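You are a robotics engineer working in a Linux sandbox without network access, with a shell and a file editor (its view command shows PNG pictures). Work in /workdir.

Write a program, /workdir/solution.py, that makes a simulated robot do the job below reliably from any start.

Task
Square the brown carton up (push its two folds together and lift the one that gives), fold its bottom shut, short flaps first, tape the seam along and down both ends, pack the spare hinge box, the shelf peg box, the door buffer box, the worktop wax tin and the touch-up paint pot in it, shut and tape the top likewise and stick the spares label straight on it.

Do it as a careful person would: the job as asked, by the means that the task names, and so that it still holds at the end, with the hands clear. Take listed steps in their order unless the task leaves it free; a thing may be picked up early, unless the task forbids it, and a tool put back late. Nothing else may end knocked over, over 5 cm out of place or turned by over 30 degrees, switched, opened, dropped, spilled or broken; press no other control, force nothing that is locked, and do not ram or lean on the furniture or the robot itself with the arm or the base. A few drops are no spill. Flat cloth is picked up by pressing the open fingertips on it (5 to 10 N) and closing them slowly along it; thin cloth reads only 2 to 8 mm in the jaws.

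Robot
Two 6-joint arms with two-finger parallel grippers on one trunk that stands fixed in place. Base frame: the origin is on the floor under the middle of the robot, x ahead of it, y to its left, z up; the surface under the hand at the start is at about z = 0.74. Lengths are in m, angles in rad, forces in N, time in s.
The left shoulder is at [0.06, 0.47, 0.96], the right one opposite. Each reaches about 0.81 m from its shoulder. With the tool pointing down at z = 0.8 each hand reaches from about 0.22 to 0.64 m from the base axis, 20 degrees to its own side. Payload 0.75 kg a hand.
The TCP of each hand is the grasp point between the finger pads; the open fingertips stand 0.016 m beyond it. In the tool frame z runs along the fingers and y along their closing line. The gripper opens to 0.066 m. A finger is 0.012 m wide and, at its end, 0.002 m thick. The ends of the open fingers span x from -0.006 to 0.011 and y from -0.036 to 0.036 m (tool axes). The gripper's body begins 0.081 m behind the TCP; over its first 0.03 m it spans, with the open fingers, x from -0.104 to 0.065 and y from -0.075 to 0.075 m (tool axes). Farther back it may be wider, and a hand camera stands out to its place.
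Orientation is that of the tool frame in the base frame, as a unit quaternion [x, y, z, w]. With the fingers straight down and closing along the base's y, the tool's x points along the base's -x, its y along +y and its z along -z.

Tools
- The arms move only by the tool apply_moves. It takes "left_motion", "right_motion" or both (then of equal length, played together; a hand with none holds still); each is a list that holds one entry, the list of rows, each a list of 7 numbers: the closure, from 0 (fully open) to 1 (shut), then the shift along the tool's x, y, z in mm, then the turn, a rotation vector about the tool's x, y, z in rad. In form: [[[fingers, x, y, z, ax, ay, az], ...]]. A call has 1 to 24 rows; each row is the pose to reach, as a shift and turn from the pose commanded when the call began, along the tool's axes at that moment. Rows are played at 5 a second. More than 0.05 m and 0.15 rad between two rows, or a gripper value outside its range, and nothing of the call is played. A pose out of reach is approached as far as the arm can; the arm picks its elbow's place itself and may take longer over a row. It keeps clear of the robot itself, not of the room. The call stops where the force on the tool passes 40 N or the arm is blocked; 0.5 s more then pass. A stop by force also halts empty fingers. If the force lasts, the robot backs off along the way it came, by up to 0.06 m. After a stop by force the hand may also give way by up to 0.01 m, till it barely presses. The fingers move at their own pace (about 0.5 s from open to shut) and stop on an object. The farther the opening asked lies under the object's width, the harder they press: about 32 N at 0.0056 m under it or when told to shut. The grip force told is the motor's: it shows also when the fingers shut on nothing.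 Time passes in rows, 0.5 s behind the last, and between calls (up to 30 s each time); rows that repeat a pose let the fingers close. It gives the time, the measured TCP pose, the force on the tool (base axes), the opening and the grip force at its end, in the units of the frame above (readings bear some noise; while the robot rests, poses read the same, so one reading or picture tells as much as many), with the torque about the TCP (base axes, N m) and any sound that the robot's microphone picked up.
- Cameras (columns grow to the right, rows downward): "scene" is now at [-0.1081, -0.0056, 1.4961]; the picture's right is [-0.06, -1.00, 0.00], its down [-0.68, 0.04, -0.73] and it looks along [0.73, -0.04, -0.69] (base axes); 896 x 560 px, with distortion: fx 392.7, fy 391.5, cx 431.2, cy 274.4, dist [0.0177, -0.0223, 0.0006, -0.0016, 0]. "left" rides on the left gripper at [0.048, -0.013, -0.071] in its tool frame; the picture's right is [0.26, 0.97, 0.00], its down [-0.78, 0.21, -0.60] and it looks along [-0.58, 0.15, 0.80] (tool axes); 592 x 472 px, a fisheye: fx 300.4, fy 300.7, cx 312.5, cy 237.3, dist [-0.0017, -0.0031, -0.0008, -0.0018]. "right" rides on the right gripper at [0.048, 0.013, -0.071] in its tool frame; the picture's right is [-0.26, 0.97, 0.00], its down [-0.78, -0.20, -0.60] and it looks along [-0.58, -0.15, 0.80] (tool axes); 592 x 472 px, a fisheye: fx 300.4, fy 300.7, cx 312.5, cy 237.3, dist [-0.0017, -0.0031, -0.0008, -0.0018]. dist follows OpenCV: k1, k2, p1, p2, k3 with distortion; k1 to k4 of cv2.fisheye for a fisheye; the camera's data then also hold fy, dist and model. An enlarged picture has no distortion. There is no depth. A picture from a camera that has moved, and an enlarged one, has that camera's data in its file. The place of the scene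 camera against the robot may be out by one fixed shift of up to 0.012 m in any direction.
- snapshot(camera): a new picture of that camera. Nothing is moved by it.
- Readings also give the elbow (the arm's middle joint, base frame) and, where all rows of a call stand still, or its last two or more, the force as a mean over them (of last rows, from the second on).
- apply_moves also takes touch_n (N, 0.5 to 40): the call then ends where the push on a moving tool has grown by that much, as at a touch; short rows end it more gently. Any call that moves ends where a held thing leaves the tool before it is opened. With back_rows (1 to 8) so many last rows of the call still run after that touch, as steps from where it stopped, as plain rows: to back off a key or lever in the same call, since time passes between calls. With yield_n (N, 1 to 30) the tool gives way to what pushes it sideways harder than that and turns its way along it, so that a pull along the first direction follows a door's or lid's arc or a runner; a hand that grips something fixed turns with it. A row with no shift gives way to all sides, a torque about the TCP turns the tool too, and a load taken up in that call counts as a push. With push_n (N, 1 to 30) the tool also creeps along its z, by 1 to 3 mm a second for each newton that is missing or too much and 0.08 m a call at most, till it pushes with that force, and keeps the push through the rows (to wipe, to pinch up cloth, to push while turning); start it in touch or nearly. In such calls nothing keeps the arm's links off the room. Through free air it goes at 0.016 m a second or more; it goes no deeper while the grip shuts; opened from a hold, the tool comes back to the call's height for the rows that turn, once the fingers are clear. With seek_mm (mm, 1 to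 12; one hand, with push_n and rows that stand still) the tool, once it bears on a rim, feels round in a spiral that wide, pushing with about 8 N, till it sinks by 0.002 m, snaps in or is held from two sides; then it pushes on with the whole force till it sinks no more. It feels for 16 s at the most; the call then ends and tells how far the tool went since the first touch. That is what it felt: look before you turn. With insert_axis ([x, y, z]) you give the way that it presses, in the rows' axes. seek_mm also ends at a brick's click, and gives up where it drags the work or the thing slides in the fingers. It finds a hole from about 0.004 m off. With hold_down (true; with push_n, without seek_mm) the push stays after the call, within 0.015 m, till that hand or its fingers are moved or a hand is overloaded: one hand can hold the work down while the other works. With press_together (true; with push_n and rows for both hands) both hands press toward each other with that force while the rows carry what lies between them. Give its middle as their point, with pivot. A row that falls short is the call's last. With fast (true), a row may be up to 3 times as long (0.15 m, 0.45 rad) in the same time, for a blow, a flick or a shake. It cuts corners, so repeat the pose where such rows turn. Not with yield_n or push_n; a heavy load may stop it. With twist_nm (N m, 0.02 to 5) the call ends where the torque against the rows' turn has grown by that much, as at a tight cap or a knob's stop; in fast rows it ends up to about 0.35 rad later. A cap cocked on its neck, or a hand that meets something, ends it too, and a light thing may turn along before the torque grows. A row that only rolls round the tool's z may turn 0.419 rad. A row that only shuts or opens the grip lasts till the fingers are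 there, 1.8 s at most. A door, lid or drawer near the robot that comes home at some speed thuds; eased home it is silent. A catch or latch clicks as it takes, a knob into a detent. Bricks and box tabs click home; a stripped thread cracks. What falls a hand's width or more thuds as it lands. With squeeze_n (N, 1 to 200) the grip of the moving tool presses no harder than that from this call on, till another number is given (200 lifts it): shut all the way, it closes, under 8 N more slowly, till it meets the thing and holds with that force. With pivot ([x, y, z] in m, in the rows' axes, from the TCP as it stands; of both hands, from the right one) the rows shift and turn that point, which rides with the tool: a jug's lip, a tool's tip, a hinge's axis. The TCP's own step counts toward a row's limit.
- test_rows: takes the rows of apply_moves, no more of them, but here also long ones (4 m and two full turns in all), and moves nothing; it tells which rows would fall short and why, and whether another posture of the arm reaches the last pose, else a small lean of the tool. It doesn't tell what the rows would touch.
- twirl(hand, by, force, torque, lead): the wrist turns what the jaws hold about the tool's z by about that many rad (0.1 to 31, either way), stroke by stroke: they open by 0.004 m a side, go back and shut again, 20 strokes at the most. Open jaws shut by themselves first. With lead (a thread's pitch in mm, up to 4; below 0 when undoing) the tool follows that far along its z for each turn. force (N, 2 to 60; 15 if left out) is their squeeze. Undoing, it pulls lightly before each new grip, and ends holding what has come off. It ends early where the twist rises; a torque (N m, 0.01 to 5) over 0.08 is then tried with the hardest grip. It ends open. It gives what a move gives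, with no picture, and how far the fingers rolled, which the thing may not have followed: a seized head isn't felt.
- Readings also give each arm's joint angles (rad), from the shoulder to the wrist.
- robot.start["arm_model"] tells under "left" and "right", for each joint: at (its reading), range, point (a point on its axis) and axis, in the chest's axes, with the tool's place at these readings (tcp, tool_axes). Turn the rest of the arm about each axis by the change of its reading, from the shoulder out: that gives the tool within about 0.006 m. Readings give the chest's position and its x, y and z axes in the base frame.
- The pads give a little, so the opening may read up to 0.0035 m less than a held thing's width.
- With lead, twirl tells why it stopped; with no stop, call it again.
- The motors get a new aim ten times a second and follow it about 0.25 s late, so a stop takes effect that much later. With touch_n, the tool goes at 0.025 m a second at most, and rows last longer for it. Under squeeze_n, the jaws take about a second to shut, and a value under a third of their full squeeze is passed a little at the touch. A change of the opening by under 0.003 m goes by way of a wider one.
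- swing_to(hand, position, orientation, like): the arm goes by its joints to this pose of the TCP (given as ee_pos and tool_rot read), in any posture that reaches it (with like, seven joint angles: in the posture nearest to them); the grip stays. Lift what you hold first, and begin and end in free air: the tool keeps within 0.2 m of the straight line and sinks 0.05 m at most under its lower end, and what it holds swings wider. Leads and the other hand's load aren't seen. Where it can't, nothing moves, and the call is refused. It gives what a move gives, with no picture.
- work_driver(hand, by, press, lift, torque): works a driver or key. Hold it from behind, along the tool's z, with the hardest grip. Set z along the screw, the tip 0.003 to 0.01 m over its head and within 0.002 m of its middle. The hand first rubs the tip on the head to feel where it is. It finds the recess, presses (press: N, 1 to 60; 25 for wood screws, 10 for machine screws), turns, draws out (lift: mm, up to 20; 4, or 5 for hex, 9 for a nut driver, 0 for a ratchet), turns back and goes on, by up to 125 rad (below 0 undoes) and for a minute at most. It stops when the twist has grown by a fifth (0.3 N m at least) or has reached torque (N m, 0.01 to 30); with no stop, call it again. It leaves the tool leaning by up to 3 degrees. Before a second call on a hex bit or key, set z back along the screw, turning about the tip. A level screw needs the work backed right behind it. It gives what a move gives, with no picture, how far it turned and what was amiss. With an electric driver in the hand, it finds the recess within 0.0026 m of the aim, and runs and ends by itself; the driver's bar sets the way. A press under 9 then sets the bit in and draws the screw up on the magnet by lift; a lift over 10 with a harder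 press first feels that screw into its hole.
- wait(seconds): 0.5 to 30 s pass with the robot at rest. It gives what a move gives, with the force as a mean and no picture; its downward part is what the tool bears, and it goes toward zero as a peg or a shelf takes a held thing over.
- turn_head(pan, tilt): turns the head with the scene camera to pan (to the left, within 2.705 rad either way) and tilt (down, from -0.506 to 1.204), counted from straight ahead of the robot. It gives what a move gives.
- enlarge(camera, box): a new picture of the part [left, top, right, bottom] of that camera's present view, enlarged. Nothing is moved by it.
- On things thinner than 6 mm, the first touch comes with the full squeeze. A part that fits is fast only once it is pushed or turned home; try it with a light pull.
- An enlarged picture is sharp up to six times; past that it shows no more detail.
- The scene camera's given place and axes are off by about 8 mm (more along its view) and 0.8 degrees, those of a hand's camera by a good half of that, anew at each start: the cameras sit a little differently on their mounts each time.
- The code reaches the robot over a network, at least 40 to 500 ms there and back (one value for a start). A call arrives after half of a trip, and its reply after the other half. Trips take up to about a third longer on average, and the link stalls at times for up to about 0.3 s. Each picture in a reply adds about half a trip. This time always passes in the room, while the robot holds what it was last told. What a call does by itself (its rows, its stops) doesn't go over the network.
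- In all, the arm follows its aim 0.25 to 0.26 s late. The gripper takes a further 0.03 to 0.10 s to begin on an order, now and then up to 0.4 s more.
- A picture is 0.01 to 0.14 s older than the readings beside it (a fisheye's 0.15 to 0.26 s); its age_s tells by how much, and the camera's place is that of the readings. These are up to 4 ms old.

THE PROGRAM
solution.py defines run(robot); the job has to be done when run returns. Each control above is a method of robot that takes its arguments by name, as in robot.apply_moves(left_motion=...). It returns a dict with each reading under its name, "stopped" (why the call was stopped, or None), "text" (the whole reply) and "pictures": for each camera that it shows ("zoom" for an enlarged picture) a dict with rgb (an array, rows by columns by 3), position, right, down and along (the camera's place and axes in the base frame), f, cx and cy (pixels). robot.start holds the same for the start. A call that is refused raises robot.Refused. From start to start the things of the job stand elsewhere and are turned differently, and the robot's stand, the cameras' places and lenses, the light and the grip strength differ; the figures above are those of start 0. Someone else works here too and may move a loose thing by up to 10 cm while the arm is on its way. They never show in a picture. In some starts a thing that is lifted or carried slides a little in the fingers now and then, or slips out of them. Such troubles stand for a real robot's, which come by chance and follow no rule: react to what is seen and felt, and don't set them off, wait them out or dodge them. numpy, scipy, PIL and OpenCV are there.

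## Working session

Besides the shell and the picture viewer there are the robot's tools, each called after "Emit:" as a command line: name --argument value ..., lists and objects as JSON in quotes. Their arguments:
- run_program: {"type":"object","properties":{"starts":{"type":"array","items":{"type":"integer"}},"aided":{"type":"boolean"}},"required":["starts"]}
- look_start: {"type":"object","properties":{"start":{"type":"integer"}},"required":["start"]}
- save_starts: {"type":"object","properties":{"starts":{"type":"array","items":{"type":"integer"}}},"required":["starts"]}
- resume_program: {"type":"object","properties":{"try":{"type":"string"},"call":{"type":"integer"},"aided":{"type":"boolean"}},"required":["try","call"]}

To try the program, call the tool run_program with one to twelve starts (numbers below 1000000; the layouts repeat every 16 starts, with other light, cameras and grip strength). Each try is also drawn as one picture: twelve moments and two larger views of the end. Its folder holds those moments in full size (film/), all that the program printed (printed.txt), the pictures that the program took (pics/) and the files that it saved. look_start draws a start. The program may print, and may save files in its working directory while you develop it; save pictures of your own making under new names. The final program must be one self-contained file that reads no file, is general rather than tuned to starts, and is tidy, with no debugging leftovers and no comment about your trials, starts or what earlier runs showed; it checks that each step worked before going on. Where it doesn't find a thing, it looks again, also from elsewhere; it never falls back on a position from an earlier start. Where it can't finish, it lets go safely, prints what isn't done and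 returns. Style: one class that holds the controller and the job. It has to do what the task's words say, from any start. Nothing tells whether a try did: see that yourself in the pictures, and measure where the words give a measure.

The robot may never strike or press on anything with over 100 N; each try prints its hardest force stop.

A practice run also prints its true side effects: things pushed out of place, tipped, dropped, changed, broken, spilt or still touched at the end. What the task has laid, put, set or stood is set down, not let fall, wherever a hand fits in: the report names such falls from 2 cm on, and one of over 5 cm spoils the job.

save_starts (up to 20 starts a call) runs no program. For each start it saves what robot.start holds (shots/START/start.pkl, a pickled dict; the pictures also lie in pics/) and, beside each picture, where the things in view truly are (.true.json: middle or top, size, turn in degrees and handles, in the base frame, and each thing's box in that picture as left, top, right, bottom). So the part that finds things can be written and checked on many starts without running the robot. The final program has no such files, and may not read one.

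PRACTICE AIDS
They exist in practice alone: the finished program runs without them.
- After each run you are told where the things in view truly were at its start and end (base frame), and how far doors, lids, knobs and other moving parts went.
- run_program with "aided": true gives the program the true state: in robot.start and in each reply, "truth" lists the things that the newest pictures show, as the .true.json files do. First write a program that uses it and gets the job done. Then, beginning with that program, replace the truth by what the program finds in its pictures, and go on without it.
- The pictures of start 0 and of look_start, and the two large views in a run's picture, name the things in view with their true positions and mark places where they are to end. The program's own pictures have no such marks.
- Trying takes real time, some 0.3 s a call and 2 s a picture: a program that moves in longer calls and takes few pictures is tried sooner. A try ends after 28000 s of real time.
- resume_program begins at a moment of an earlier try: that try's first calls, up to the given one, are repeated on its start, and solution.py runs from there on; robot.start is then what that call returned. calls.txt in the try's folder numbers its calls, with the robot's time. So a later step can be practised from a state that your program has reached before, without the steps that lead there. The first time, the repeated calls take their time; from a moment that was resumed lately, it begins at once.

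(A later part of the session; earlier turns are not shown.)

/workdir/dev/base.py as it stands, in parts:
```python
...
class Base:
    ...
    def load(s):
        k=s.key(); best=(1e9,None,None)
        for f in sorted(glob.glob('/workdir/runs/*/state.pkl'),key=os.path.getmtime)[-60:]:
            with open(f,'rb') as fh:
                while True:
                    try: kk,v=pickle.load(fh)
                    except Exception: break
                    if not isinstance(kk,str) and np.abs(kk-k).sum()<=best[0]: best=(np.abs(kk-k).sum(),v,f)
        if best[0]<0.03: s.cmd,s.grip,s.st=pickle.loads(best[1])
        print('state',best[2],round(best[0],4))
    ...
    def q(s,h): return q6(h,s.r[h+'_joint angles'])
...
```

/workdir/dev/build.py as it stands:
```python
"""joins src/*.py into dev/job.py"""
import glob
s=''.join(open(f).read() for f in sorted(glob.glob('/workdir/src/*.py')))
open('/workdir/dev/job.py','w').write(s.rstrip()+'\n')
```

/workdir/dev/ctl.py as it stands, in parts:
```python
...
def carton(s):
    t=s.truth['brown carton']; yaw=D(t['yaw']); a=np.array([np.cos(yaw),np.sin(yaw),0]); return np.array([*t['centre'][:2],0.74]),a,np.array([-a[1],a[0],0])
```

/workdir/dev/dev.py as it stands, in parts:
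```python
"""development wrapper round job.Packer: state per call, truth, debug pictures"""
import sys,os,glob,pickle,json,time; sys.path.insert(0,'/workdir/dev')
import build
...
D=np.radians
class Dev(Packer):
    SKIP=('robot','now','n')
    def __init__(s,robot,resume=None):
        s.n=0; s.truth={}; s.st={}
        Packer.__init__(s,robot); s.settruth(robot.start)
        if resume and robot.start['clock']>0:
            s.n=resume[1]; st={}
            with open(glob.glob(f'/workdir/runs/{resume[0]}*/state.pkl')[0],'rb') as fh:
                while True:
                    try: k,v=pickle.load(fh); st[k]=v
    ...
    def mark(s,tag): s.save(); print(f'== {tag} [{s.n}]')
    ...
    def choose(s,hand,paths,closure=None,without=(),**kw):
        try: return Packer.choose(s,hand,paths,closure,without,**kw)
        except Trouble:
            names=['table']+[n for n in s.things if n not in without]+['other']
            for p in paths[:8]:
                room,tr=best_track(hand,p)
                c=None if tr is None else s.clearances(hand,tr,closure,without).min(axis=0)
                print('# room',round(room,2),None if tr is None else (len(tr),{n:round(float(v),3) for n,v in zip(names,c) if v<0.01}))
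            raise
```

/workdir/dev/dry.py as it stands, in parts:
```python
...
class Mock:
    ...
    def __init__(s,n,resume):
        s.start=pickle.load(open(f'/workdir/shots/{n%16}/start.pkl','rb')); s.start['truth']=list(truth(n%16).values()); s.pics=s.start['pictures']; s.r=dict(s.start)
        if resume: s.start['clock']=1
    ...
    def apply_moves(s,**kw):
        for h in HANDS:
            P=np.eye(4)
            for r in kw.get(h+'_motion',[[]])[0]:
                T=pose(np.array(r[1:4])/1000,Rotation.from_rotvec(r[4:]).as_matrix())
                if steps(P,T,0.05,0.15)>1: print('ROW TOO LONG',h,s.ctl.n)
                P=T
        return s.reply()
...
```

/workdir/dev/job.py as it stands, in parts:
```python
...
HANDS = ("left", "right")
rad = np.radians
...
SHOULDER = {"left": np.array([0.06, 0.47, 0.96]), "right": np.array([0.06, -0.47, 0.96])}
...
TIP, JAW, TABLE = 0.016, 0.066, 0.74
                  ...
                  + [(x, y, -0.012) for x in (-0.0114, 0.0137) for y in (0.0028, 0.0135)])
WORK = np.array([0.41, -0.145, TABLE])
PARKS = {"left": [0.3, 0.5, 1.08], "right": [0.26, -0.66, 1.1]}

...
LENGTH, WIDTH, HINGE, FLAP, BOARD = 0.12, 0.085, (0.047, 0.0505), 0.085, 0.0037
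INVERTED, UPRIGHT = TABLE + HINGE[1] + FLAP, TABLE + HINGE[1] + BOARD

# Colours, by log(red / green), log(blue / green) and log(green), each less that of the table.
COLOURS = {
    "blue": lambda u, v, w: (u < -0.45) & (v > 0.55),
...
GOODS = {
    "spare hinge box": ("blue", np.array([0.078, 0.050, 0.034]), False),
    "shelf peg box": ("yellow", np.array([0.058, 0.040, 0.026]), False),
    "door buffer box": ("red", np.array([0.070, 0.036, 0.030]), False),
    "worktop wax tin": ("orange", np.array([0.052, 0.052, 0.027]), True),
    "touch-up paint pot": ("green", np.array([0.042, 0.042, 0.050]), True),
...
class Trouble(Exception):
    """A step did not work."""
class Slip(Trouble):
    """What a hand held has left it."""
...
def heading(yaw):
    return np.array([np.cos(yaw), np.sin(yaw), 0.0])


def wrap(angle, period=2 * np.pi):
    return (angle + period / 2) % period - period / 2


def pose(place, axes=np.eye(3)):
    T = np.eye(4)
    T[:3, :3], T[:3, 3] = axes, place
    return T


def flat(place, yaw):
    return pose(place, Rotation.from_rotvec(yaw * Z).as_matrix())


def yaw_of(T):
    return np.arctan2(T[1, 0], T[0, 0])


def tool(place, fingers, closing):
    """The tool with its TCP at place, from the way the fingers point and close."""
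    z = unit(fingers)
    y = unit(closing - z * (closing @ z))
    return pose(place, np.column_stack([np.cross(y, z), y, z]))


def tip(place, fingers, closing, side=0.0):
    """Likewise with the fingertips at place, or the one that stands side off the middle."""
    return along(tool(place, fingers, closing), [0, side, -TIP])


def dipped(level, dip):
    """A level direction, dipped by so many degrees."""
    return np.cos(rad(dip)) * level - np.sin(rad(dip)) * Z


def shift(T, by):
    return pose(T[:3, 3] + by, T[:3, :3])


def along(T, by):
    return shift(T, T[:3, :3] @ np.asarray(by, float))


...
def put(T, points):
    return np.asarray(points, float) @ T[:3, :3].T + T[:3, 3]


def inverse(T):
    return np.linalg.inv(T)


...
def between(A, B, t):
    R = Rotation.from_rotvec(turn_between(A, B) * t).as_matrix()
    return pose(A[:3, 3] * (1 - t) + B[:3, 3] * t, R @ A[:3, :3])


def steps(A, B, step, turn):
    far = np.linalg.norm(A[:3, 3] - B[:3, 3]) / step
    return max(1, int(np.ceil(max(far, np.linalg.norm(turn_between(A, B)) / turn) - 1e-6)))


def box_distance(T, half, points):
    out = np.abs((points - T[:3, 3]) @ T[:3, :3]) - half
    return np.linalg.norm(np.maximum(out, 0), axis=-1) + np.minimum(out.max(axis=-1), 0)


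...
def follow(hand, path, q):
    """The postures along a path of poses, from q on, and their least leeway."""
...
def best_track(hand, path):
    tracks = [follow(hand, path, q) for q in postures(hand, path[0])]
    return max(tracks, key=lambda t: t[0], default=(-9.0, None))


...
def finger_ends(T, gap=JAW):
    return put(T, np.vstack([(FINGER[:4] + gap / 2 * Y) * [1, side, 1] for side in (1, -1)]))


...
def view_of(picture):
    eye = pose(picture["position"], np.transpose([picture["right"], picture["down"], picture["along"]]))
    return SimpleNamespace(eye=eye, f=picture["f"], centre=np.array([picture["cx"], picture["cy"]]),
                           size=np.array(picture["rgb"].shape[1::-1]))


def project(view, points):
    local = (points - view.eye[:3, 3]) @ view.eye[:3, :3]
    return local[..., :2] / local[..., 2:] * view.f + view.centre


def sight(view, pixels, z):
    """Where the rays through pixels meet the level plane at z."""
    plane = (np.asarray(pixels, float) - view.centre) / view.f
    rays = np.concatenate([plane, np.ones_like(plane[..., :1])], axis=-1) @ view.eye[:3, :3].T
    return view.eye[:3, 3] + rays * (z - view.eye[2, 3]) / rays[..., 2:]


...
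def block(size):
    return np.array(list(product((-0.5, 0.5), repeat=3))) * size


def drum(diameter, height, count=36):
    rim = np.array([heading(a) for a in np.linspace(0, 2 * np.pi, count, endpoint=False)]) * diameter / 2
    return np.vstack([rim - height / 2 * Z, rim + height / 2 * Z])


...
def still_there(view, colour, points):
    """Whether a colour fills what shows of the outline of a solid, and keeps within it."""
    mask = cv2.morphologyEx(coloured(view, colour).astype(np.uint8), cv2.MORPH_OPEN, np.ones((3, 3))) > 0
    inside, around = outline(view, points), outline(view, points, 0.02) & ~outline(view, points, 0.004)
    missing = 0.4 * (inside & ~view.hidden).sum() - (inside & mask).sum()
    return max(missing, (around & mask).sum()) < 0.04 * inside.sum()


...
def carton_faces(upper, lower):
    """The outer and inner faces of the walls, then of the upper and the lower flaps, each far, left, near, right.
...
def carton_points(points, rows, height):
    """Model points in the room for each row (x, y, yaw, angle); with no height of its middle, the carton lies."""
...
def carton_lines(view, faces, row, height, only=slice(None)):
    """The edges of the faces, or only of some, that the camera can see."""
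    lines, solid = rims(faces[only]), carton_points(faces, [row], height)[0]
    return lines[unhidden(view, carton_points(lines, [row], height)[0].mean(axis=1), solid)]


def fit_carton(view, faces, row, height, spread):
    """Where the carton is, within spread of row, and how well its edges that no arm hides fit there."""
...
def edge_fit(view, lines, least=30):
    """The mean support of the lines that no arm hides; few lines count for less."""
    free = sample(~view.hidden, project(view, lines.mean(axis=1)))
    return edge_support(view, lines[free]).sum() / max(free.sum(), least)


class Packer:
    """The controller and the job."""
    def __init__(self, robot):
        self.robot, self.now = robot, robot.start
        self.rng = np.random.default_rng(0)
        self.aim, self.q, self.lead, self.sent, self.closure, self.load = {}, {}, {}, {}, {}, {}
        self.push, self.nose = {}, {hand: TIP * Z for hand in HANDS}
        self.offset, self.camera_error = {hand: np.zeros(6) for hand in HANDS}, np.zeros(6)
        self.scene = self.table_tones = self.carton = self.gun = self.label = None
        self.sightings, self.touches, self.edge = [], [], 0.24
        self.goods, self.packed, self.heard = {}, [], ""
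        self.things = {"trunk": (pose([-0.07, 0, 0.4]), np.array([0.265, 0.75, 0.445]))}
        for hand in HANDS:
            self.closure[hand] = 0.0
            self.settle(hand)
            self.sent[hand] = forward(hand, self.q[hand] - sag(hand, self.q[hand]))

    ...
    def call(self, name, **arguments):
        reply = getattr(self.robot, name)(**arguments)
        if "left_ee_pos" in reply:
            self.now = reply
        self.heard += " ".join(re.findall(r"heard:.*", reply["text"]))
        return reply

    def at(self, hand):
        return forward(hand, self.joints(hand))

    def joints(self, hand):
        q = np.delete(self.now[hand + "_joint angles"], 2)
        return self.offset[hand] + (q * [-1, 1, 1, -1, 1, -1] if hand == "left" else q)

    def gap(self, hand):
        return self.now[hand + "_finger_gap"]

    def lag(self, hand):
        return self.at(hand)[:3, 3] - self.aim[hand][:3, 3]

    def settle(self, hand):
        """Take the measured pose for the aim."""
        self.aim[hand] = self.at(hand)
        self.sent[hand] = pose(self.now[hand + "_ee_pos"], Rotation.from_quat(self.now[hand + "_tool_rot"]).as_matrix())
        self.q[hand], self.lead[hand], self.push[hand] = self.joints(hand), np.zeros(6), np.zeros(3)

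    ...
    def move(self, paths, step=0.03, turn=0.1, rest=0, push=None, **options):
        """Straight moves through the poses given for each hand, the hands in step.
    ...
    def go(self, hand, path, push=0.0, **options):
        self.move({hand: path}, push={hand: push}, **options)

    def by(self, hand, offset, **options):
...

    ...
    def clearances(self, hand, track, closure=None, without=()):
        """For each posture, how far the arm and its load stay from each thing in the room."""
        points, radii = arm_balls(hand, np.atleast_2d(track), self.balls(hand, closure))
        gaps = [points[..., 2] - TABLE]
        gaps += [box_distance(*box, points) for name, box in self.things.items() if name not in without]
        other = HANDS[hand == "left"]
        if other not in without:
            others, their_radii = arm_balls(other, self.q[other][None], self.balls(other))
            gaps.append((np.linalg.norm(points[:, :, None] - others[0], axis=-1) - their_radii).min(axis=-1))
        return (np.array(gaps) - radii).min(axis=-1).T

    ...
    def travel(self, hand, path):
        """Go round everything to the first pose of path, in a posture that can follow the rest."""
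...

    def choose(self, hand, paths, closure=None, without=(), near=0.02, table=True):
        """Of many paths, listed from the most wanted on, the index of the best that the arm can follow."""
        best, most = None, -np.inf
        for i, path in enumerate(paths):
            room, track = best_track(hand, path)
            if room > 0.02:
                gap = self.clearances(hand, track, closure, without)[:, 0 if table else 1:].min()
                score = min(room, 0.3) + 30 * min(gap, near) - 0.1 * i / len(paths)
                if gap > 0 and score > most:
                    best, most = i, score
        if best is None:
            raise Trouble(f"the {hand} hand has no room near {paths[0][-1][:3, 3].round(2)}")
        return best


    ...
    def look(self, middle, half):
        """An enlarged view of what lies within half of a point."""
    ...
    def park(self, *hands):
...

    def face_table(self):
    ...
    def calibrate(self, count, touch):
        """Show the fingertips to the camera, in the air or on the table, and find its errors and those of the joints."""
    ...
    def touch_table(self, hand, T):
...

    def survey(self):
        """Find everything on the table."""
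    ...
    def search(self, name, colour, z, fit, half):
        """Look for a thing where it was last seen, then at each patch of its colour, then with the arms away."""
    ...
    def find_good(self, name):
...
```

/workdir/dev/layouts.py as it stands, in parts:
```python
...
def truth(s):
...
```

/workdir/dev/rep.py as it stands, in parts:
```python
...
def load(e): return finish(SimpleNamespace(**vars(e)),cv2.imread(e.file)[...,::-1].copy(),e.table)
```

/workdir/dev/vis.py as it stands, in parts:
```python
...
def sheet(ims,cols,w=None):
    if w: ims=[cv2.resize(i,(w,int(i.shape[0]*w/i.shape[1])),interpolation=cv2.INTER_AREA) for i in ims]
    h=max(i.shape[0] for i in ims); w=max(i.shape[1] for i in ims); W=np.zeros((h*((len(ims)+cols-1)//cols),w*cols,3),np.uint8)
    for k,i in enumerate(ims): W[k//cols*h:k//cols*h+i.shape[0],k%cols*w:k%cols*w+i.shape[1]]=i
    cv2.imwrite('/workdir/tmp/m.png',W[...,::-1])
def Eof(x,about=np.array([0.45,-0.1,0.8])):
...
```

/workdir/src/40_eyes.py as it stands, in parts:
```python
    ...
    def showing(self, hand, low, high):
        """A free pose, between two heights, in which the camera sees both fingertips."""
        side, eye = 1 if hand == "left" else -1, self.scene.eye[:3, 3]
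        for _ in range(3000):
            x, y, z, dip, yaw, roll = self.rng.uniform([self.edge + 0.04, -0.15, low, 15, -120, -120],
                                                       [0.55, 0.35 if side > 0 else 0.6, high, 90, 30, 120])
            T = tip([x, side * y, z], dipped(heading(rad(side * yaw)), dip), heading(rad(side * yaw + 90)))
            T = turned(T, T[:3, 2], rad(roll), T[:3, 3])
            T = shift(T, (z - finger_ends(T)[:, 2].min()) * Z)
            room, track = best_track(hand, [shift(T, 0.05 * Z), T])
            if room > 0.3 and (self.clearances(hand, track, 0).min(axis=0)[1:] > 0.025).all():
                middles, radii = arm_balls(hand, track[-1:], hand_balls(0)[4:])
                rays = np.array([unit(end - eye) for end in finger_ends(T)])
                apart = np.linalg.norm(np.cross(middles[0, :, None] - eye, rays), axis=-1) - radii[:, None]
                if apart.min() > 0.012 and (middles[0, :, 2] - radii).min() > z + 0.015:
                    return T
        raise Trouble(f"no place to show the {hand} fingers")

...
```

```bash
cd /workdir; python3 - <<'E'
p='/workdir/src/30_motion.py'; s=open(p).read()
s=s.replace('''        gaps = [points[..., 2] - TABLE]
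''','''        gaps = [points[..., 2] - TABLE + 0.03 * ("table" in without) * (np.arange(len(radii)) < 4)]
''')
a=s.index('    def choose')
s=s[:a]+'''    def rate(self, hand, path, closure, without, near):
        """How well an arm can follow a path: up to 1, and below 0 if it cannot."""
        room, track = best_track(hand, path)
        if room < 0.02:
            return -1.0
        gap = self.clearances(hand, track, closure, ("table", *without)).min()
        return min(room / 0.3, 1) / 3 + min(gap / near, 1) * 2 / 3 if gap > 0 else max(gap * 10, -0.9)

    def choose(self, hand, paths, closure=None, without=(), near=0.02):
        """Of many paths, listed from the most wanted on, the best that the arm can follow."""
        best, most = None, 0.0
        for i, path in enumerate(paths):
            cost = 0.1 * i / len(paths)
            if most > 1 - cost:
                break
            score = self.rate(hand, path, closure, without, near) - cost
            if score > most:
                best, most = path, score
        if best is None:
            raise Trouble(f"the {hand} hand has no room near {paths[0][-1][:3, 3].round(2)}")
        return best

    def back_off(self, hand):
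        """Draw a hand back and up from whatever it touches."""
        self.settle(hand)
        for offset in (0.03 * Z - 0.04 * self.aim[hand][:3, 2], 0.04 * Z, -0.04 * self.aim[hand][:3, 2]):
            if follow(hand, [self.aim[hand], shift(self.aim[hand], offset)], self.q[hand])[0] > 0:
                return self.by(hand, offset, step=0.012)
'''
open(p,'w').write(s)
p='/workdir/dev/dev.py'; s=open(p).read()
s=s.replace("c=None if tr is None else s.clearances(hand,tr,closure,without).min(axis=0)","c=None if tr is None else s.clearances(hand,tr,closure,('table',*without)).min(axis=0)").replace('paths[:8]','paths[:4]')
open(p,'w').write(s)
E
cat > src/50_goods.py <<'E'

    # ---- the goods ----

    def grips(self, good, depth, leans):
        """Tool poses in the frame of a good that hold it across its short side."""
        yaws = rad(np.arange(0, 360, 20)) if good.round else (0, np.pi)
        height = max(good.size[2] / 2 - depth, 0.007 - good.size[2] / 2)
        return [along(tip(height * Z, dipped(heading(yaw), 90 - lean), heading(yaw + np.pi / 2)), [-0.003, 0, 0])
                for lean in leans for yaw in yaws]

    def pick(self, hand, name, grips):
        """Lift a good by the best of some grips; gives the grip."""
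        good = self.goods[name]
        opening = max(0, 1 - (good.size[1] + 0.018) / JAW)
        paths = [[shift(T, (good.size[2] + 0.02) * Z), T] for T in (good.T @ grip for grip in grips)]
        above, T = self.choose(hand, paths, opening, (name,), near=0.012)
        self.closure[hand] = opening
        self.travel(hand, [above, T])
        if not still_there(self.look(good.T[:3, 3], 0.1), GOODS[name][0], put(good.T, good.corners)):
            raise Trouble(f"the {name} has moved")
        for height in (good.size[2] / 2, 0):
            self.go(hand, shift(T, height * Z), step=0.008)
            if self.lag(hand)[2] > 0.005:
                raise Trouble(f"the fingers came down on the {name}")
        self.grip(1, hand)
        if abs(self.gap(hand) + 0.0015 - good.size[1]) > 0.006:
            self.grip(opening, hand)
            raise Trouble(f"the {name} is not in the jaws")
        grip = inverse(good.T) @ T
        del self.things[name]
        self.held[hand] = SimpleNamespace(name=name, home=T, opening=opening)
        self.load[hand] = (0.8, np.array([[*inverse(grip)[:3, 3], np.linalg.norm(good.size[:2]) / 2]]))
        self.by(hand, 0.06 * Z, step=0.015)
        return grip

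    def set_down(self, hand, path, opening=None):
        """Bring what a hand holds along a path to rest, let go, and go back the same way."""
        self.travel(hand, path)
        if self.gap(hand) < 0.01:
            raise Slip(f"the {self.held[hand].name} has slipped out")
        self.go(hand, path[1:-1] + [shift(path[-1], 0.012 * Z)], step=0.015)
        self.go(hand, shift(path[-1], -0.002 * Z), step=0.004)
        del self.load[hand]
        self.grip(self.held.pop(hand).opening if opening is None else opening, hand)
        self.go(hand, path[-2::-1], step=0.015)

    def free_spots(self, name, xs, ys):
        """Places on the table with room for a good and for fingers round it, the roomiest first."""
        spots = np.array([(x, y, TABLE + self.goods[name].size[2] / 2) for y in ys for x in xs if x > self.edge + 0.05])
        room = np.min([box_distance(*box, spots) for other, box in self.things.items() if other != name], axis=0)
        order = np.argsort(-np.minimum(room, 0.085), kind="stable")
        return spots[order[room[order] > 0.05]][:12]

    def shift_good(self, hand, name, spots, yaws):
        """Carry a good to one of some spots on the table."""
        good = self.goods[name]
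        grip = self.pick(hand, name, self.grips(good, 0.022, (0, 15, -15, 30, -30, 45, -45)))
        goals = [flat(spot, yaw) @ grip for spot in spots for yaw in yaws]
        balls = self.load.pop(hand)
        path = self.choose(hand, [[shift(T, 0.06 * Z), T] for T in goals] + [[self.aim[hand], self.held[hand].home]], 0)
        self.load[hand] = balls
        good.T = path[-1] @ inverse(grip)
        self.set_down(hand, path)
        self.things[name] = (good.T, good.size / 2)

    def clear_away(self, name):
        """Stand a good to the left of where the carton is worked on."""
        good = self.find_good(name)
        if good.T[1, 3] - good.size[0] / 2 > 0.1:
            return
        any_yaw = rad(np.arange(0, 360, 45))
        if np.linalg.norm(good.T[:2, 3] - SHOULDER["left"][:2]) > 0.7:
            self.park("left")
            self.shift_good("right", name, self.free_spots(name, np.arange(0.3, 0.5, 0.02), (0.0, 0.03, -0.03, 0.06, -0.06)), any_yaw)
            self.park("right")
            self.find_good(name)
        self.shift_good("left", name, self.free_spots(name, np.arange(0.3, 0.58, 0.02), np.arange(0.2, 0.47, 0.02)), any_yaw)
E
cat > src/60_carton.py <<'E'

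    # ---- seeing the carton ----

    def frame(self):
        """The carton's middle on the table, and the level directions along and across it."""
        x, y, yaw, _ = self.carton.row
        return np.array([x, y, TABLE]), heading(yaw), heading(yaw + np.pi / 2)

    def faces(self):
        return carton_faces(self.carton.upper, self.carton.lower)

    def solid(self):
        return carton_points(self.faces(), [self.carton.row], self.carton.height)[0]

    def note_carton(self):
        """Enter the carton's body and its upper flaps among the things to keep clear of."""
        solid, level = self.solid(), flat([0, 0, 0], self.carton.row[2])
        body = put(inverse(level), (solid if self.carton.height is None else solid[np.r_[:8, 16:24]]).reshape(-1, 3))
        self.things["carton"] = (along(level, (body.min(axis=0) + body.max(axis=0)) / 2), np.ptp(body, axis=0) / 2)
        for name, face in zip(FLAPS, solid[8:16:2]):
            self.things.pop(name, None)
            if self.carton.height is not None:
                run, rise = face[1] - face[0], face[3] - face[0]
                self.things[name] = (tool(face.mean(axis=0), run, rise), np.array([0.002, FLAP / 2, np.linalg.norm(run) / 2]))

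    def see_carton(self, shifted=0.012, turned_by=4, sheared=0, least=0.2):
        """Fit the carton anew, within so much of where it is thought to be; gives the view."""
        points = self.solid().reshape(-1, 3)
        middle = (points.min(axis=0) + points.max(axis=0)) / 2
        view = self.look(middle, 0.25 + shifted)
        spread = [shifted, shifted, rad(turned_by), rad(sheared) + 1e-4]
        row, fit = fit_carton(view, self.faces(), self.carton.row, self.carton.height, spread)
        if fit < least:
            raise Trouble("the carton is not as it should be")
        self.carton.row = row
        self.note_carton()
        return view

    def find_carton(self):
        """Look widely for the carton; while it is open, it may lie or stand."""
        if self.carton is None:
            self.carton = SimpleNamespace(row=np.array([0.42, -0.2, rad(-85), rad(2)]), height=None, upper=np.zeros(4), lower=np.zeros(4))
            self.see_carton(0.15, 40)
        else:
            self.see_carton(0.11, 25)
        self.see_carton(0.006, 2)

    # ---- squaring it up ----

    def opening_paths(self, middle, yaw):
        """For a flat carton there, the choices for the hand that pins the lower layer and for the one that lifts."""
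        a, b = heading(yaw), heading(yaw + np.pi / 2)
        pins, lifts = [], []
        for turn, roll in product((0, -20, -40), (1, -1)):
            way = heading(yaw + rad(90 + turn))
            T = tip(middle - 0.008 * a - 0.152 * b, dipped(way, 60), roll * np.cross(Z, way))
            T = shift(T, (TABLE - finger_ends(T, 0)[:, 2].min()) * Z)
            pins.append([shift(T, 0.04 * Z), T, shift(T, 0.028 * b)])
        for turn, across, roll in product((0, -20, 20, -35), (-0.075, -0.03), (1, -1)):
            T = tip(middle + 0.305 * a + across * b, dipped(-heading(yaw + rad(turn)), 33), roll * Z, roll * 0.034)
            T = shift(T, (TABLE - finger_ends(T)[:, 2].min()) * Z)
            arc = [shift(T, 0.155 * ((np.cos(t) - 1) * a + np.sin(t) * Z) - 0.035 * a) for t in rad([0, 10, 20, 30, 40])]
            lifts.append([shift(T, 0.05 * Z), T] + arc)
        return pins, lifts

    def pressing_paths(self, middle, yaw, angle, goal):
        """The choices for the hand that stops the left fold and for the one that pushes the right fold up."""
        a, b = heading(yaw), heading(yaw + np.pi / 2)
        stops, pushes = [], []
        for turn, roll in product((20, 0, 40), (1, -1)):
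            way = heading(yaw + rad(turn))
            T = tip(middle - 0.14 * a - 0.035 * b, dipped(way, 52), roll * np.cross(Z, way))
            T = shift(T, (TABLE - finger_ends(T, 0)[:, 2].min()) * Z)
            stops.append([shift(T, 0.04 * Z), T, shift(T, 0.02 * a)])
        for dip, roll in product((66, 74), (1, -1)):
            folds = [middle + LENGTH * a + (2 * WIDTH + 0.003) * (np.cos(t) * a + np.sin(t) * Z) for t in np.linspace(angle, goal, 7)]
            arc = [tip(fold - 0.02 * b - 0.012 * Z, dipped(-a, dip), roll * a) for fold in folds]
            pushes.append([shift(arc[0], 0.02 * a + 0.04 * Z), shift(arc[0], 0.02 * a)] + arc)
        return stops, pushes

    def raising_paths(self, middle, yaw, angle):
        """The choices for taking the lying tube by a flap and standing it on end at the place of work."""
        a, b = heading(yaw), heading(yaw + np.pi / 2)
        wall = np.array([np.cos(angle), 0, np.sin(angle)])
        lying = pose(middle + BOARD * Z, np.column_stack([a, b, Z]))
        f, n = heading(WORK_YAW), heading(WORK_YAW + np.pi / 2)
        standing = pose(WORK + WIDTH * n + (INVERTED - TABLE) * Z, np.column_stack([-f, -Z, -n]))
        lying, standing = along(lying, WIDTH * wall), along(standing, WIDTH * wall)
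        way = [shift(lying, 0.03 * Z)] + [between(lying, standing, t) for t in np.linspace(0, 1, 7)[1:]]
        for T, z in zip(way[1:], (0.9, 0.92, 0.925, 0.925, 0.92, 0.895)):
            T[2, 3] = z
        paths = []
        for slant, roll in product(rad([40, 35, 45, 50, 30]), (1, -1)):
            grip = tool([LENGTH + BOARD / 2, -0.108, 0], np.cos(slant) * Y - np.sin(slant) * wall, roll * np.cross(Y, wall))
            path = [T @ grip for T in [lying] + way + [standing]]
            paths.append([along(path[0], [0, 0, -0.06])] + path + [along(path[-1], [0, 0, -0.05])])
        return paths

    def rate_site(self, middle, yaw):
        """How well the flat carton could be squared up there."""
        sheet = put(flat(middle, yaw), np.mgrid[-0.12:0.291:0.041, -0.135:0.136:0.045, 0.01:1].reshape(3, -1).T)
        if min(box_distance(*box, sheet).min() for name, box in self.things.items() if name != "carton") < 0.02:
            return -1.0
        pins, lifts = self.opening_paths(middle, yaw)
        if min(pins[0][1][0, 3], lifts[0][1][0, 3]) < self.edge + 0.02:
            return -1.0
        stops, pushes = self.pressing_paths(middle, yaw, rad(22), rad(80))
        worst = 1.0
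        for hand, closure, paths in (("left", 1, pins), ("right", 0, lifts), ("left", 1, stops), ("right", 1, pushes),
                                     ("right", 0.4, self.raising_paths(middle, yaw, rad(60)))):
            best = -1.0
            for path in paths:
                best = max(best, self.rate(hand, path, closure, ("carton", *HANDS), 0.012))
                if best >= worst:
                    break
            worst = min(worst, best)
            if worst < 0.3:
                break
        return worst

    def lay_ready(self):
        """Slide the flat carton to where both hands can work on it."""
        self.find_carton()
        sites = [(self.frame()[0], self.carton.row[2])]
        sites += [(np.array([max(0.4, self.edge + 0.17) + x, y, TABLE]), rad(yaw)) for x, y, yaw
                  in product((0.01, 0.04, -0.02), (-0.11, -0.08, -0.14, -0.17), (-90, -100, -80))]
        best, most = None, 0.3
        for site in sites:
            score = self.rate_site(*site)
            if score > most:
                best, most = site, score + 0.02
            if most > 0.85:
                break
        if best is None:
            raise Trouble("there is no room to open the carton")
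        for _ in range(4):
            here, goal = flat(self.frame()[0], self.carton.row[2]), flat(*best)
            if steps(here, goal, 0.007, rad(2)) == 1:
                return
            touches = [tip([0.085, 0, 0.013], -Z, heading(turn)) for turn in rad([0, 180, 90, -90])]
            path = self.choose("right", [[shift(here @ T, 0.04 * Z), here @ T, goal @ T] for T in touches], 0, ("carton",))
            self.closure["right"] = 0.0
            self.travel("right", path)
            self.see_carton(0.006, 2)
            self.go("right", [shift(path[1], 0.005 * Z), shift(path[1], -0.003 * Z)], step=0.008, push=[0 * Z, -10 * Z])
            self.go("right", shift(path[2], -0.003 * Z), step=0.008, turn=0.03, push=-10 * Z)
            self.by("right", 0.05 * Z)
            self.carton.row[:3] = *best[0][:2], best[1]
            self.park("right")
            self.see_carton(0.04, 20)
            self.see_carton(0.006, 2)

    def crack_open(self):
        """Pin the lower layer at its near edge and lift the fold that gives."""
        middle, a, b = self.frame()
        pins, lifts = self.opening_paths(middle, self.carton.row[2])
        lift = self.choose("right", lifts, 0, ("carton", "left"), near=0.012)
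        pin = self.choose("left", pins, 1, ("carton", "right"), near=0.012)
        self.closure.update(left=1.0, right=0.0)
        self.travel("right", lift)
        self.travel("left", pin)
        self.see_carton(0.006, 2)
        for hand, path in (("right", lift), ("left", pin)):
            self.touch_table(hand, path[1])
            path[1:] = [shift(T, (self.at(hand)[2, 3] + 0.0005 - path[1][2, 3]) * Z) for T in path[1:]]
            self.go(hand, path[1], step=0.004)
        self.go("right", lift[2], step=0.004)
        self.go("left", pin[2], step=0.004)
        self.go("left", pin[2], push=-9 * Z)
        self.go("right", lift[3:], step=0.012)
        self.call("wait", seconds=4)
        self.go("right", lift[4], step=0.012)
        self.by("right", 0.05 * a, step=0.008)
        self.go("left", [pin[2], shift(pin[2], 0.04 * Z - 0.03 * b)], step=0.008)
        self.park()
        self.carton.row += [*(0.012 * b - 0.005 * a)[:2], 0, rad(18)]
        self.see_carton(0.03, 8, 19)
        self.see_carton(0.006, 2, 3)
        if self.carton.row[3] < rad(14):
            raise Trouble("the carton has stayed flat")

    def press_folds(self):
        """Push the two folds together till the tube is nearly square."""
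        middle, a, _ = self.frame()
        stops, pushes = self.pressing_paths(middle, *self.carton.row[2:], rad(82))
        push = self.choose("right", pushes, 1, ("carton", "left"), near=0.012)
        stop = self.choose("left", stops, 1, ("carton", "right"), near=0.012)
        self.closure.update(left=1.0, right=1.0)
        self.travel("left", stop)
        self.travel("right", push)
        self.see_carton(0.006, 2, 3)
        self.move({"left": stop[1], "right": push[1]}, step=0.008)
        self.move({"left": stop[2], "right": push[2]}, step=0.005, push={"left": -4 * Z})
        self.move({"left": [stop[2]] * 6, "right": push[3:]}, step=0.008, push={"left": 3 * a - 4 * Z, "right": -3 * a})
        self.call("wait", seconds=4)
        self.go("right", [push[-2], shift(push[-3], 0.02 * a), shift(push[-3], 0.05 * a + 0.04 * Z)], step=0.01)
        self.go("left", [stop[1], stop[0]], step=0.008)
        self.park()
        self.carton.row[3] = rad(52)
        self.see_carton(0.03, 10, 28)
        self.see_carton(0.006, 2, 3)
        if self.carton.row[3] < rad(48):
            raise Trouble("the carton has not opened far enough")

    def stand_up(self):
        """Take the tube by a flap and stand it on its top."""
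        angle = self.carton.row[3]
        path = self.choose("right", self.raising_paths(self.frame()[0], *self.carton.row[2:]), 0.4, ("carton",))
        self.closure["right"] = 0.3
        self.travel("right", path)
        self.see_carton(0.006, 2, 3)
        self.go("right", path[1], step=0.012)
        self.grip(1, "right")
        if self.gap("right") < 0.0008:
            raise Trouble("the flap is not in the jaws")
        self.go("right", path[2:-2], step=0.02, turn=0.07)
        self.go("right", path[-2], step=0.005)
        wanted = WORK + WIDTH * (heading(WORK_YAW + np.pi / 2) - heading(WORK_YAW + angle))
        self.carton.row, self.carton.height = np.array([*wanted[:2], WORK_YAW, angle]), INVERTED
        self.see_carton(0.04, 12, 6)
        self.go("right", flat(wanted, WORK_YAW) @ inverse(flat(self.frame()[0], self.carton.row[2])) @ path[-2], step=0.006, turn=0.03)
        self.carton.row[:3] = *wanted[:2], WORK_YAW
        self.grip(0.3, "right")
        self.go("right", along(self.aim["right"], [0, 0, -0.05]), step=0.012)
        self.note_carton()
        self.park("right")
        self.see_carton(0.03, 10, 8)
E
python3 - <<'E'
p='/workdir/src/00_head.py'; s=open(p).read()
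s=s.replace("WORK = np.array([0.41, -0.145, TABLE])\n","WORK, WORK_YAW = np.array([0.41, -0.145, TABLE]), rad(47)\n")
s=s.replace("\n# Colours, by",'FLAPS = ("far flap", "left flap", "near flap", "right flap")\n\n# Colours, by')
open(p,'w').write(s)
p='/workdir/src/30_motion.py'; s=open(p).read()
s=s.replace('self.goods, self.packed, self.heard = {}, [], ""','self.goods, self.held, self.packed, self.heard = {}, {}, [], ""')
open(p,'w').write(s)
p='/workdir/dev/dev.py'; s=open(p).read()
s+='''    def see_carton(s,*a,**k):
        k0=k.get('least',0.2); t0=time.time()
        try: v=Packer.see_carton(s,*a,**k)
        finally:
            v=s.__dict__.pop('_v'); 
            lines=carton_points(carton_lines(v,s.faces(),s.carton.row,s.carton.height),[s.carton.row],s.carton.height)[0]
            s.overlay(v,lines); r=s.carton.row
            print(f'[{s.n}] carton {r[:2].round(3)} {np.degrees(r[2:]).round(1)} fit {edge_fit(v,lines):.2f} | err {s.carterr()}')
        return v
    def overlay(s,v,lines):
        im=v.rgb.copy()
        for l in project(v,lines): cv2.line(im,tuple((l[0]*16).astype(int)),tuple(((l[0]+0.4*(l[1]-l[0]))*16).astype(int)),(0,255,255),1,cv2.LINE_AA,4)
        cv2.imwrite(f'o{s.n:04d}.jpg',im[...,::-1])
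    def carterr(s):
        t=s.truth.get('brown carton')
        if t is None: return '?'
        x,y,yaw,ph=s.carton.row; w=s.wall()
        if s.carton.height is None: return f"{((np.array([x,y])-t['centre'][:2])*1000).round()} {np.degrees(yaw)-t['yaw']:.1f} wall {w} tilt {t['tilt']}"
        d=min((np.array([x,y])+k*(WIDTH*heading(yaw+ph)+BOARD/2*heading(yaw+np.pi/2))[:2]-t['centre'][:2] for k in (1,-1)),key=np.linalg.norm)
        return f"{(d*1000).round()} {np.degrees(wrap(yaw-D(t['yaw']),np.pi)):.1f} wall {w} tilt {t['tilt']}"
    def report(s):
        for n,(T,h) in s.things.items():
            t=s.st.get('seen',{}).get({'tape gun':'blue tape gun'}.get(n,n))
            if n=='label feeder': t=s.st.get('seen',{}).get('spares label'); T=s.label@flat([0,0,0],-np.pi/2)
            if t and 'centre' in t: print(n[:12],((T[:3,3]-t['centre'])*1000).round(1)[:2],round(float(np.degrees(wrap(yaw_of(T)-D(t['yaw']),np.pi))),1),end='; ')
        print('edge',s.edge,'leaflet',s.things['leaflet'][0][:2,3].round(2),round(np.degrees(yaw_of(s.things['leaflet'][0]))),s.things['leaflet'][1].round(2))
    def rate_site(s,m,y):
        r=Packer.rate_site(s,m,y)
        if r>0: print('site',m[:2].round(3),round(np.degrees(y)),round(r,2))
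        return r
'''
s=s.replace("        return v\n    def mark","        s._v=v; return v\n    def mark").replace("SKIP=('robot','now','n')","SKIP=('robot','now','n','_v')")
open(p,'w').write(s)
E
cat > dev/ov.py <<'E'
import sys,glob,cv2,numpy as np
# ov.py run(or last) sel cols width : overlays o*.jpg ; sel = -N | a-b | a,b
runs=sorted(glob.glob('/workdir/runs/*'),key=lambda d:int(d.split('/')[-1].split('_')[0]))
run=runs[-1] if sys.argv[1]=='last' else [r for r in runs if r.split('/')[-1].startswith(sys.argv[1])][-1]
fs=sorted(glob.glob(run+'/o*.jpg')); sel=sys.argv[2]; num=lambda f:int(f[-8:-4])
if sel.startswith('-'): fs=fs[int(sel):]
elif sel!='all': fs=[f for f in fs if any(int(p.split('-')[0])<=num(f)<=int(p.split('-')[-1]) for p in sel.split(','))]
cols=int(sys.argv[3]); w=int(sys.argv[4]); h=int(w*0.8); W=np.zeros((h*((len(fs)+cols-1)//cols),w*cols,3),np.uint8)
for k,f in enumerate(fs):
    i=cv2.imread(f); s=min(w/i.shape[1],h/i.shape[0]); i=cv2.resize(i,None,fx=s,fy=s,interpolation=cv2.INTER_AREA)[:h,:w]; cv2.putText(i,str(num(f)),(4,16),0,0.55,(0,255,255),2)
    W[k//cols*h:k//cols*h+i.shape[0],k%cols*w:k%cols*w+i.shape[1]]=i
cv2.imwrite('/workdir/tmp/m.png',W); print(run,len(fs))
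E
cat > solution.py <<'E'
import sys; sys.path.insert(0,'/workdir/dev')
from dev import *
def run(robot):
    s=Dev(robot); s.face_table(); s.calibrate(12,False); s.survey(); s.report(); s.mark('first survey')
    s.calibrate(3,True); s.survey(); s.report(); s.mark('surveyed')
    for name in sorted(GOODS,key=lambda n:-s.goods[n].T[1,3]): s.clear_away(name); s.mark(name)
    s.park(); s.survey(); s.report(); s.mark('cleared')
    s.lay_ready(); s.mark('ready'); s.crack_open(); s.mark('cracked'); s.press_folds(); s.mark('pressed'); s.stand_up(); s.mark('stood')
E
python3 -c "
import sys; sys.path.insert(0,'dev'); import dev"; python3 -m pyflakes dev/job.py 2>/dev/null | head
```

```text
(no output)
```

```bash
cd /workdir; sed -i 's/(middles\[0, :, 2\] - radii).min() > z + 0.015/(middles[0, :, 2] - radii).min() > TABLE + 0.012/' src/40_eyes.py; python3 -c "
import sys; sys.path.insert(0,'dev'); import dev"
```

```text
(no output)
```

Emit:
run_program --starts '[13]' --aided true

```text
start 13: the program crashed; ended at 175 s after 72 calls; force stops 0; side effects: none; picture: runs/072_start13/film.png
truly, at the start (base frame, m): brown carton middle [0.487, -0.142, 0.742], turned -112.0 degrees; spare hinge box middle [0.392, 0.192, 0.757], turned 100.0 degrees; brown carton inside top [0.445, -0.126, 0.828], turned -112.0 degrees; shelf peg box middle [0.338, 0.027, 0.753], turned -52.0 degrees; door buffer box middle [0.494, 0.179, 0.755], turned -62.0 degrees; worktop wax tin middle [0.37, 0.286, 0.753], turned -118.0 degrees; touch-up paint pot middle [0.48, 0.069, 0.765], turned -167.0 degrees; spares label middle [0.609, 0.121, 0.815], turned -94.0 degrees; brown carton left bottom flap middle [0.416, -0.076, 0.749], turned to 0.0 degrees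 (shut 90.0, open 0.0); brown carton front bottom flap middle [0.399, -0.107, 0.742], turned to 0.0 degrees (shut 90.0, open 0.0); brown carton back bottom flap middle [0.337, -0.265, 0.752], turned to 0.0 degrees (shut 90.0, open 0.0); brown carton left wall middle [0.499, -0.109, 0.749], turned to 2.0 degrees (shut 90.0, open 0.0); label feeder middle [0.635, 0.119, 0.777], turned -94.0 degrees; brown carton back wall middle [0.424, -0.3, 0.752], turned to 178.0 degrees (shut 90.0, open 0.0); brown carton left top flap middle [0.583, -0.143, 0.749], turned to 0.0 degrees (shut 90.0, open 0.0); brown carton front top flap middle [0.574, -0.177, 0.742], turned to 0.0 degrees (shut 90.0, open 0.0)
truly, at the end (base frame, m): brown carton middle [0.487, -0.142, 0.742], turned -112.0 degrees; spare hinge box middle [0.392, 0.192, 0.757], turned 100.0 degrees; brown carton inside top [0.445, -0.126, 0.828], turned -112.0 degrees; shelf peg box middle [0.338, 0.027, 0.753], turned -52.0 degrees; door buffer box middle [0.494, 0.179, 0.755], turned -62.0 degrees; worktop wax tin middle [0.37, 0.286, 0.753], turned -118.0 degrees; touch-up paint pot middle [0.48, 0.069, 0.765], turned -167.0 degrees; spares label middle [0.609, 0.121, 0.815], turned -94.0 degrees
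truly, parts that move: brown carton left bottom flap turns from 90 (shut) to 0 (open) degrees: 0 at the start, 0 to 0 on the way, 0 at the end; brown carton front bottom flap turns from 90 (shut) to 0 (open) degrees: 0 at the start, 0 to 0 on the way, 0 at the end; brown carton back bottom flap turns from 90 (shut) to 0 (open) degrees: 0 at the start, 0 to 0 on the way, 0 at the end; brown carton left wall turns from 90 (shut) to 0 (open) degrees: 2 at the start, 2 to 2 on the way, 2 at the end; brown carton back wall turns from 90 (shut) to 0 (open) degrees: 178 at the start, 178 to 178 on the way, 178 at the end; brown carton left top flap turns from 90 (shut) to 0 (open) degrees: 0 at the start, 0 to 0 on the way, 0 at the end; brown carton front top flap turns from 90 (shut) to 0 (open) degrees: 0 at the start, 0 to 0 on the way, 0 at the end; brown carton back top flap turns from 90 (shut) to 0 (open) degrees: 0 at the start, 0 to 0 on the way, 0 at the end
Traceback (most recent call last):
  File "solution.py", line 4, in run
    s=Dev(robot); s.face_table(); s.calibrate(12,False); s.survey(); s.report(); s.mark('first survey')
                                                         ~~~~~~~~^^
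  File "/workdir/dev/job.py", line 836, in survey
    self.find_good(name)
    ~~~~~~~~~~~~~~^^^^^^
  File "/workdir/dev/job.py", line 893, in find_good
    good = self.goods[name] = self.search(name, colour, TABLE + size[2] / 2, fit, 0.13)
                              ~~~~~~~~~~~^^^^^^^^^^^^^^^^^^^^^^^^^^^^^^^^^^^^^^^^^^^^^^
  File "/workdir/dev/job.py", line 876, in search
    found = fit(view, pixels, sight(view, pixels.mean(axis=0), z))
  File "/workdir/dev/job.py", line 889, in fit
    T, misfit = fit_outline([(view, np.eye(4), pixels, corners)], starts, LEVEL_DOUBT)
                                                                          ^^^^^^^^^^^
NameError: name 'LEVEL_DOUBT' is not defined
```

```bash
cd /workdir; tail -22 src/00_head.py | head -12; cat > dev/lint.py <<'E'
import sys,dis,builtins,types,re; sys.path.insert(0,'/workdir/dev')
import build,job
src=open(job.__file__).read(); code=compile(src,'job','exec'); used=set()
def walk(c):
    for i in dis.get_instructions(c):
        if i.opname in('LOAD_GLOBAL','LOAD_NAME'):
            used.add(i.argval)
            if not hasattr(job,i.argval) and not hasattr(builtins,i.argval): print('undefined',i.argval,'in',c.co_name)
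    for k in c.co_consts:
        if isinstance(k,types.CodeType): walk(k)
walk(code)
attrs=set(re.findall(r'self\.(\w+)',src)); init=src[src.index('def __init__'):src.index('# ---- readings')]
for a in attrs:
    if not hasattr(job.Packer,a) and not re.search(r'self\.'+a+r'\b',init): print('no attribute',a)
if len(sys.argv)>1: print('unused',[n for n in vars(job) if n not in used and not n.startswith('__')],[n for n in vars(job.Packer) if n not in attrs and not n.startswith('__')])
E
python3 dev/lint.py
```

```text
# Colours, by log(red / green), log(blue / green) and log(green), each less that of the table.
COLOURS = {
    "blue": lambda u, v, w: (u < -0.45) & (v > 0.55),
    "bluish": lambda u, v, w: (u < -0.4) & (v > 0.4),
    "yellow": lambda u, v, w: (u < 0.13) & (v < -0.45),
    "red": lambda u, v, w: (u > 0.55) & (v > -0.12),
    "orange": lambda u, v, w: (u > 0.3) & (v < -0.4 * u) & (v > -1.75 * u),
    "green": lambda u, v, w: (u < -0.2) & (v < -0.65 * u) & (v < 0.25),
    "tape": lambda u, v, w: (v < -0.28) & (u > -0.2 * v) & (v < -1.6 * u),
    "white": lambda u, v, w: (w > 0.1) & (v > 0.15) & (u > -0.33) & (u < 0),
    "dark": lambda u, v, w: (w < -0.5) & (v > 0.13) & (u < -0.03) & (u > -0.42),
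}
undefined LEVEL_DOUBT in fit
undefined LABEL in fit
undefined LEVEL_DOUBT in fit
undefined ROLL in fit
undefined ROLL in fit
undefined HANDLE in fit
undefined ROLL in fit
undefined LEVEL_DOUBT in fit
```

```bash
cd /workdir; cat >> src/00_head.py <<'E'
# The tape gun, x from handle to roller and z along the roll's axis: its parts, and balls that enclose it.
HANDLE, ROLL, ROLLER = np.array([-0.088, -0.017, 0]), np.array([0.035, 0.0095, 0.001]), np.array([0.142, -0.0505, 0])
GUN_BALLS = np.array([[0.02, 0, -0.004, 0.03], [0.036, 0.01, 0, 0.058], [0.142, -0.051, 0.012, 0.017],
                      [0.142, -0.051, -0.012, 0.017], [0.1, -0.03, 0, 0.03], [-0.14, -0.017, 0, 0.02]])
LABEL = np.array([0.114, 0.076, 0])
LEVEL_DOUBT = np.array([0.05, 0.05, 0, 0, 0, 1])

E
python3 dev/lint.py
cat > dev/mock.py <<'E'
"""kinematic mock with perfect belief: from mock import make; s=make(layout)"""
import sys,io,contextlib,traceback; sys.path.insert(0,'/workdir/dev')
from dev import *
from layouts import truth
# gun x,y,yaw; label x,y,yaw; edge; leaflet front x,y,yaw
EXTRA={0:(.41,-.59,19,.455,.13,4,.2,.64,-.37,-12),1:(.50,-.57,26,.585,.195,-22,.26,.72,-.2,-10),2:(.53,-.565,20,.645,.13,28,.27,.76,-.18,10),3:(.603,-.592,15,.675,.196,22,.32,.78,-.2,0),
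4:(.43,-.675,33,.50,.13,-5,.2,.72,-.42,-5),5:(.52,-.535,24,.60,.22,-8,.24,.67,-.14,3),6:(.53,-.61,0,.535,.13,4,.2,.67,-.24,0),7:(.37,-.655,2,.475,.11,2,.2,.6,-.4,8),
8:(.51,-.575,10,.62,.22,17,.32,.72,-.26,5),9:(.50,-.60,27,.58,.16,5,.27,.8,-.25,2),10:(.43,-.55,18,.635,.09,-15,.22,.67,-.33,-6),11:(.57,-.575,-3,.645,.23,10,.32,.82,-.17,-10),
12:(.38,-.66,17,.485,.08,0,.2,.66,-.35,0),13:(.546,-.595,-8,.609,.121,-4,.28,.73,-.27,0),14:(.55,-.55,-8,.575,.24,15,.25,.69,-.12,3),15:(.45,-.585,35,.535,.11,5,.2,.66,-.27,0)}
CART={6:(.38,-.23,-92),10:(.42,-.11,-97)}
class Mock:
    class Refused(Exception): pass
    def __init__(s,n):
        s.start=pickle.load(open(f'/workdir/shots/{n%16}/start.pkl','rb')); s.r=dict(s.start); s.calls=0; s.rows=0
    def reply(s,**kw):
        c=s.ctl; r=dict(s.r,stopped=None,text='',**kw); s.calls+=1
        for h in HANDS:
            T=c.aim[h]; q=c.q[h]*([-1,1,1,-1,1,-1] if h=='left' else 1)
            r[h+'_ee_pos']=T[:3,3].tolist(); r[h+'_tool_rot']=Rotation.from_matrix(T[:3,:3]).as_quat().tolist(); r[h+'_joint angles']=np.insert(q,2,0).tolist()
            g=0.066*(1-c.closure[h])
            if c.closure[h]==1: g=c.goods[c.target].size[1]-0.001 if c.target else 0.022 if c.target==0 else 0.003
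            r[h+'_finger_gap']=g
        return r
    def apply_moves(s,**kw):
        for h in HANDS:
            P=np.eye(4)
            for r in kw.get(h+'_motion',[[]])[0]:
                T=pose(np.array(r[1:4])/1000,Rotation.from_rotvec(r[4:]).as_matrix())
                if steps(P,T,0.05,0.15)>1: print('ROW TOO LONG',h)
                P=T
        s.rows+=max(len(kw.get(h+'_motion',[[]])[0]) for h in HANDS)
        return s.reply()
    def wait(s,**kw): return s.reply()
class Belief(Dev):
    target=None; verbose=False
    def save(s): pass
    def look(s,*a): s.robot.calls+=1; return None
    def see_carton(s,*a,**k): s.robot.calls+=1; s.note_carton()
    def find_good(s,n): g=s.goods[n]; s.things[n]=(g.T,g.size/2); return g
    def find_gun(s): s.things["tape gun"]=(s.gun,np.array([0.155,0.064,0.029]))
    def find_label(s): s.things["label feeder"]=(along(s.label,[0.0145,0,-0.037]),np.array([0.0715,0.06,0.039]))
    def find_furniture(s): pass
    def touch_table(s,h,T): s.go(h,T); return True
    def pick(s,h,n,g): s.target=n; return Dev.pick(s,h,n,g)
    def set_down(s,*a,**k): Dev.set_down(s,*a,**k); s.target=None
    def rate_site(s,m,y): return Packer.rate_site(s,m,y)
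job.still_there=lambda *a:True
def make(n,cls=Belief):
    m=Mock(n); s=cls(m); m.ctl=s; s.now=m.reply(); T=truth(n); e=EXTRA[n]
    s.gun=flat([e[0],e[1],0.769],D(e[2])); s.label=flat([e[3],e[4],0.815],D(e[5])); s.edge=e[6]
    s.things['leaflet']=(along(flat([e[7],e[8],0.87],D(e[9])),[0.1,0,0]),np.array([0.1,0.175,0.13]))
    for k,(c,size,rnd) in GOODS.items(): s.goods[k]=SimpleNamespace(T=flat(T[k]['centre'],D(T[k]['yaw'])),size=size,round=rnd,corners=drum(size[0],size[2]) if rnd else block(size))
    c=CART.get(n) or (*T['brown carton']['centre'][:2],T['brown carton']['yaw'])
    s.carton=SimpleNamespace(row=np.array([c[0],c[1],D(c[2]),D(2)]),height=None,upper=np.zeros(4),lower=np.zeros(4))
    s.scene=view_of(m.start['pictures']['scene']); s.survey(); return s
def each(fn,layouts,cls=Belief):
    from multiprocessing import Pool
    global one
    def one(n):
        o=io.StringIO(); t0=time.time()
        with contextlib.redirect_stdout(o):
            try: s=make(n,cls); fn(s); print('ok',s.robot.calls,s.robot.rows)
            except Trouble as e: print('TROUBLE',e,[f.name for f in traceback.extract_tb(e.__traceback__)][2:5])
            except Exception: print(''.join(l for l in traceback.format_exc().splitlines(True) if '^^' not in l and '~~' not in l)[-500:])
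        return f'{n:2d} {time.time()-t0:.0f}s '+' | '.join(o.getvalue().strip().split('\n'))
    one.__qualname__='one'
    with Pool(2) as p:
        for r in p.imap(one,layouts): print(r,flush=True)
E
cat > /tmp/m1.py <<'E'
import sys; sys.path.insert(0,'/workdir/dev')
from mock import *
def fn(s):
    for name in sorted(GOODS,key=lambda n:-s.goods[n].T[1,3]): s.clear_away(name)
    s.park(); s.lay_ready(); print(s.carton.row[:2].round(2),round(np.degrees(s.carton.row[2])),round(s.rate_site(s.frame()[0],s.carton.row[2]),2))
    s.crack_open(); s.press_folds(); s.stand_up()
each(fn,[int(a) for a in sys.argv[1:]] or range(16))
E
export OMP_NUM_THREADS=1; time python3 /tmp/m1.py 13 0
```

```text
13 4s [ 0.46 -0.11] -90 0.36 | ok 91 725
 0 2s TROUBLE there is no room to open the carton ['lay_ready']
real	0m5.272s
user	0m6.737s
sys	0m0.249s
```

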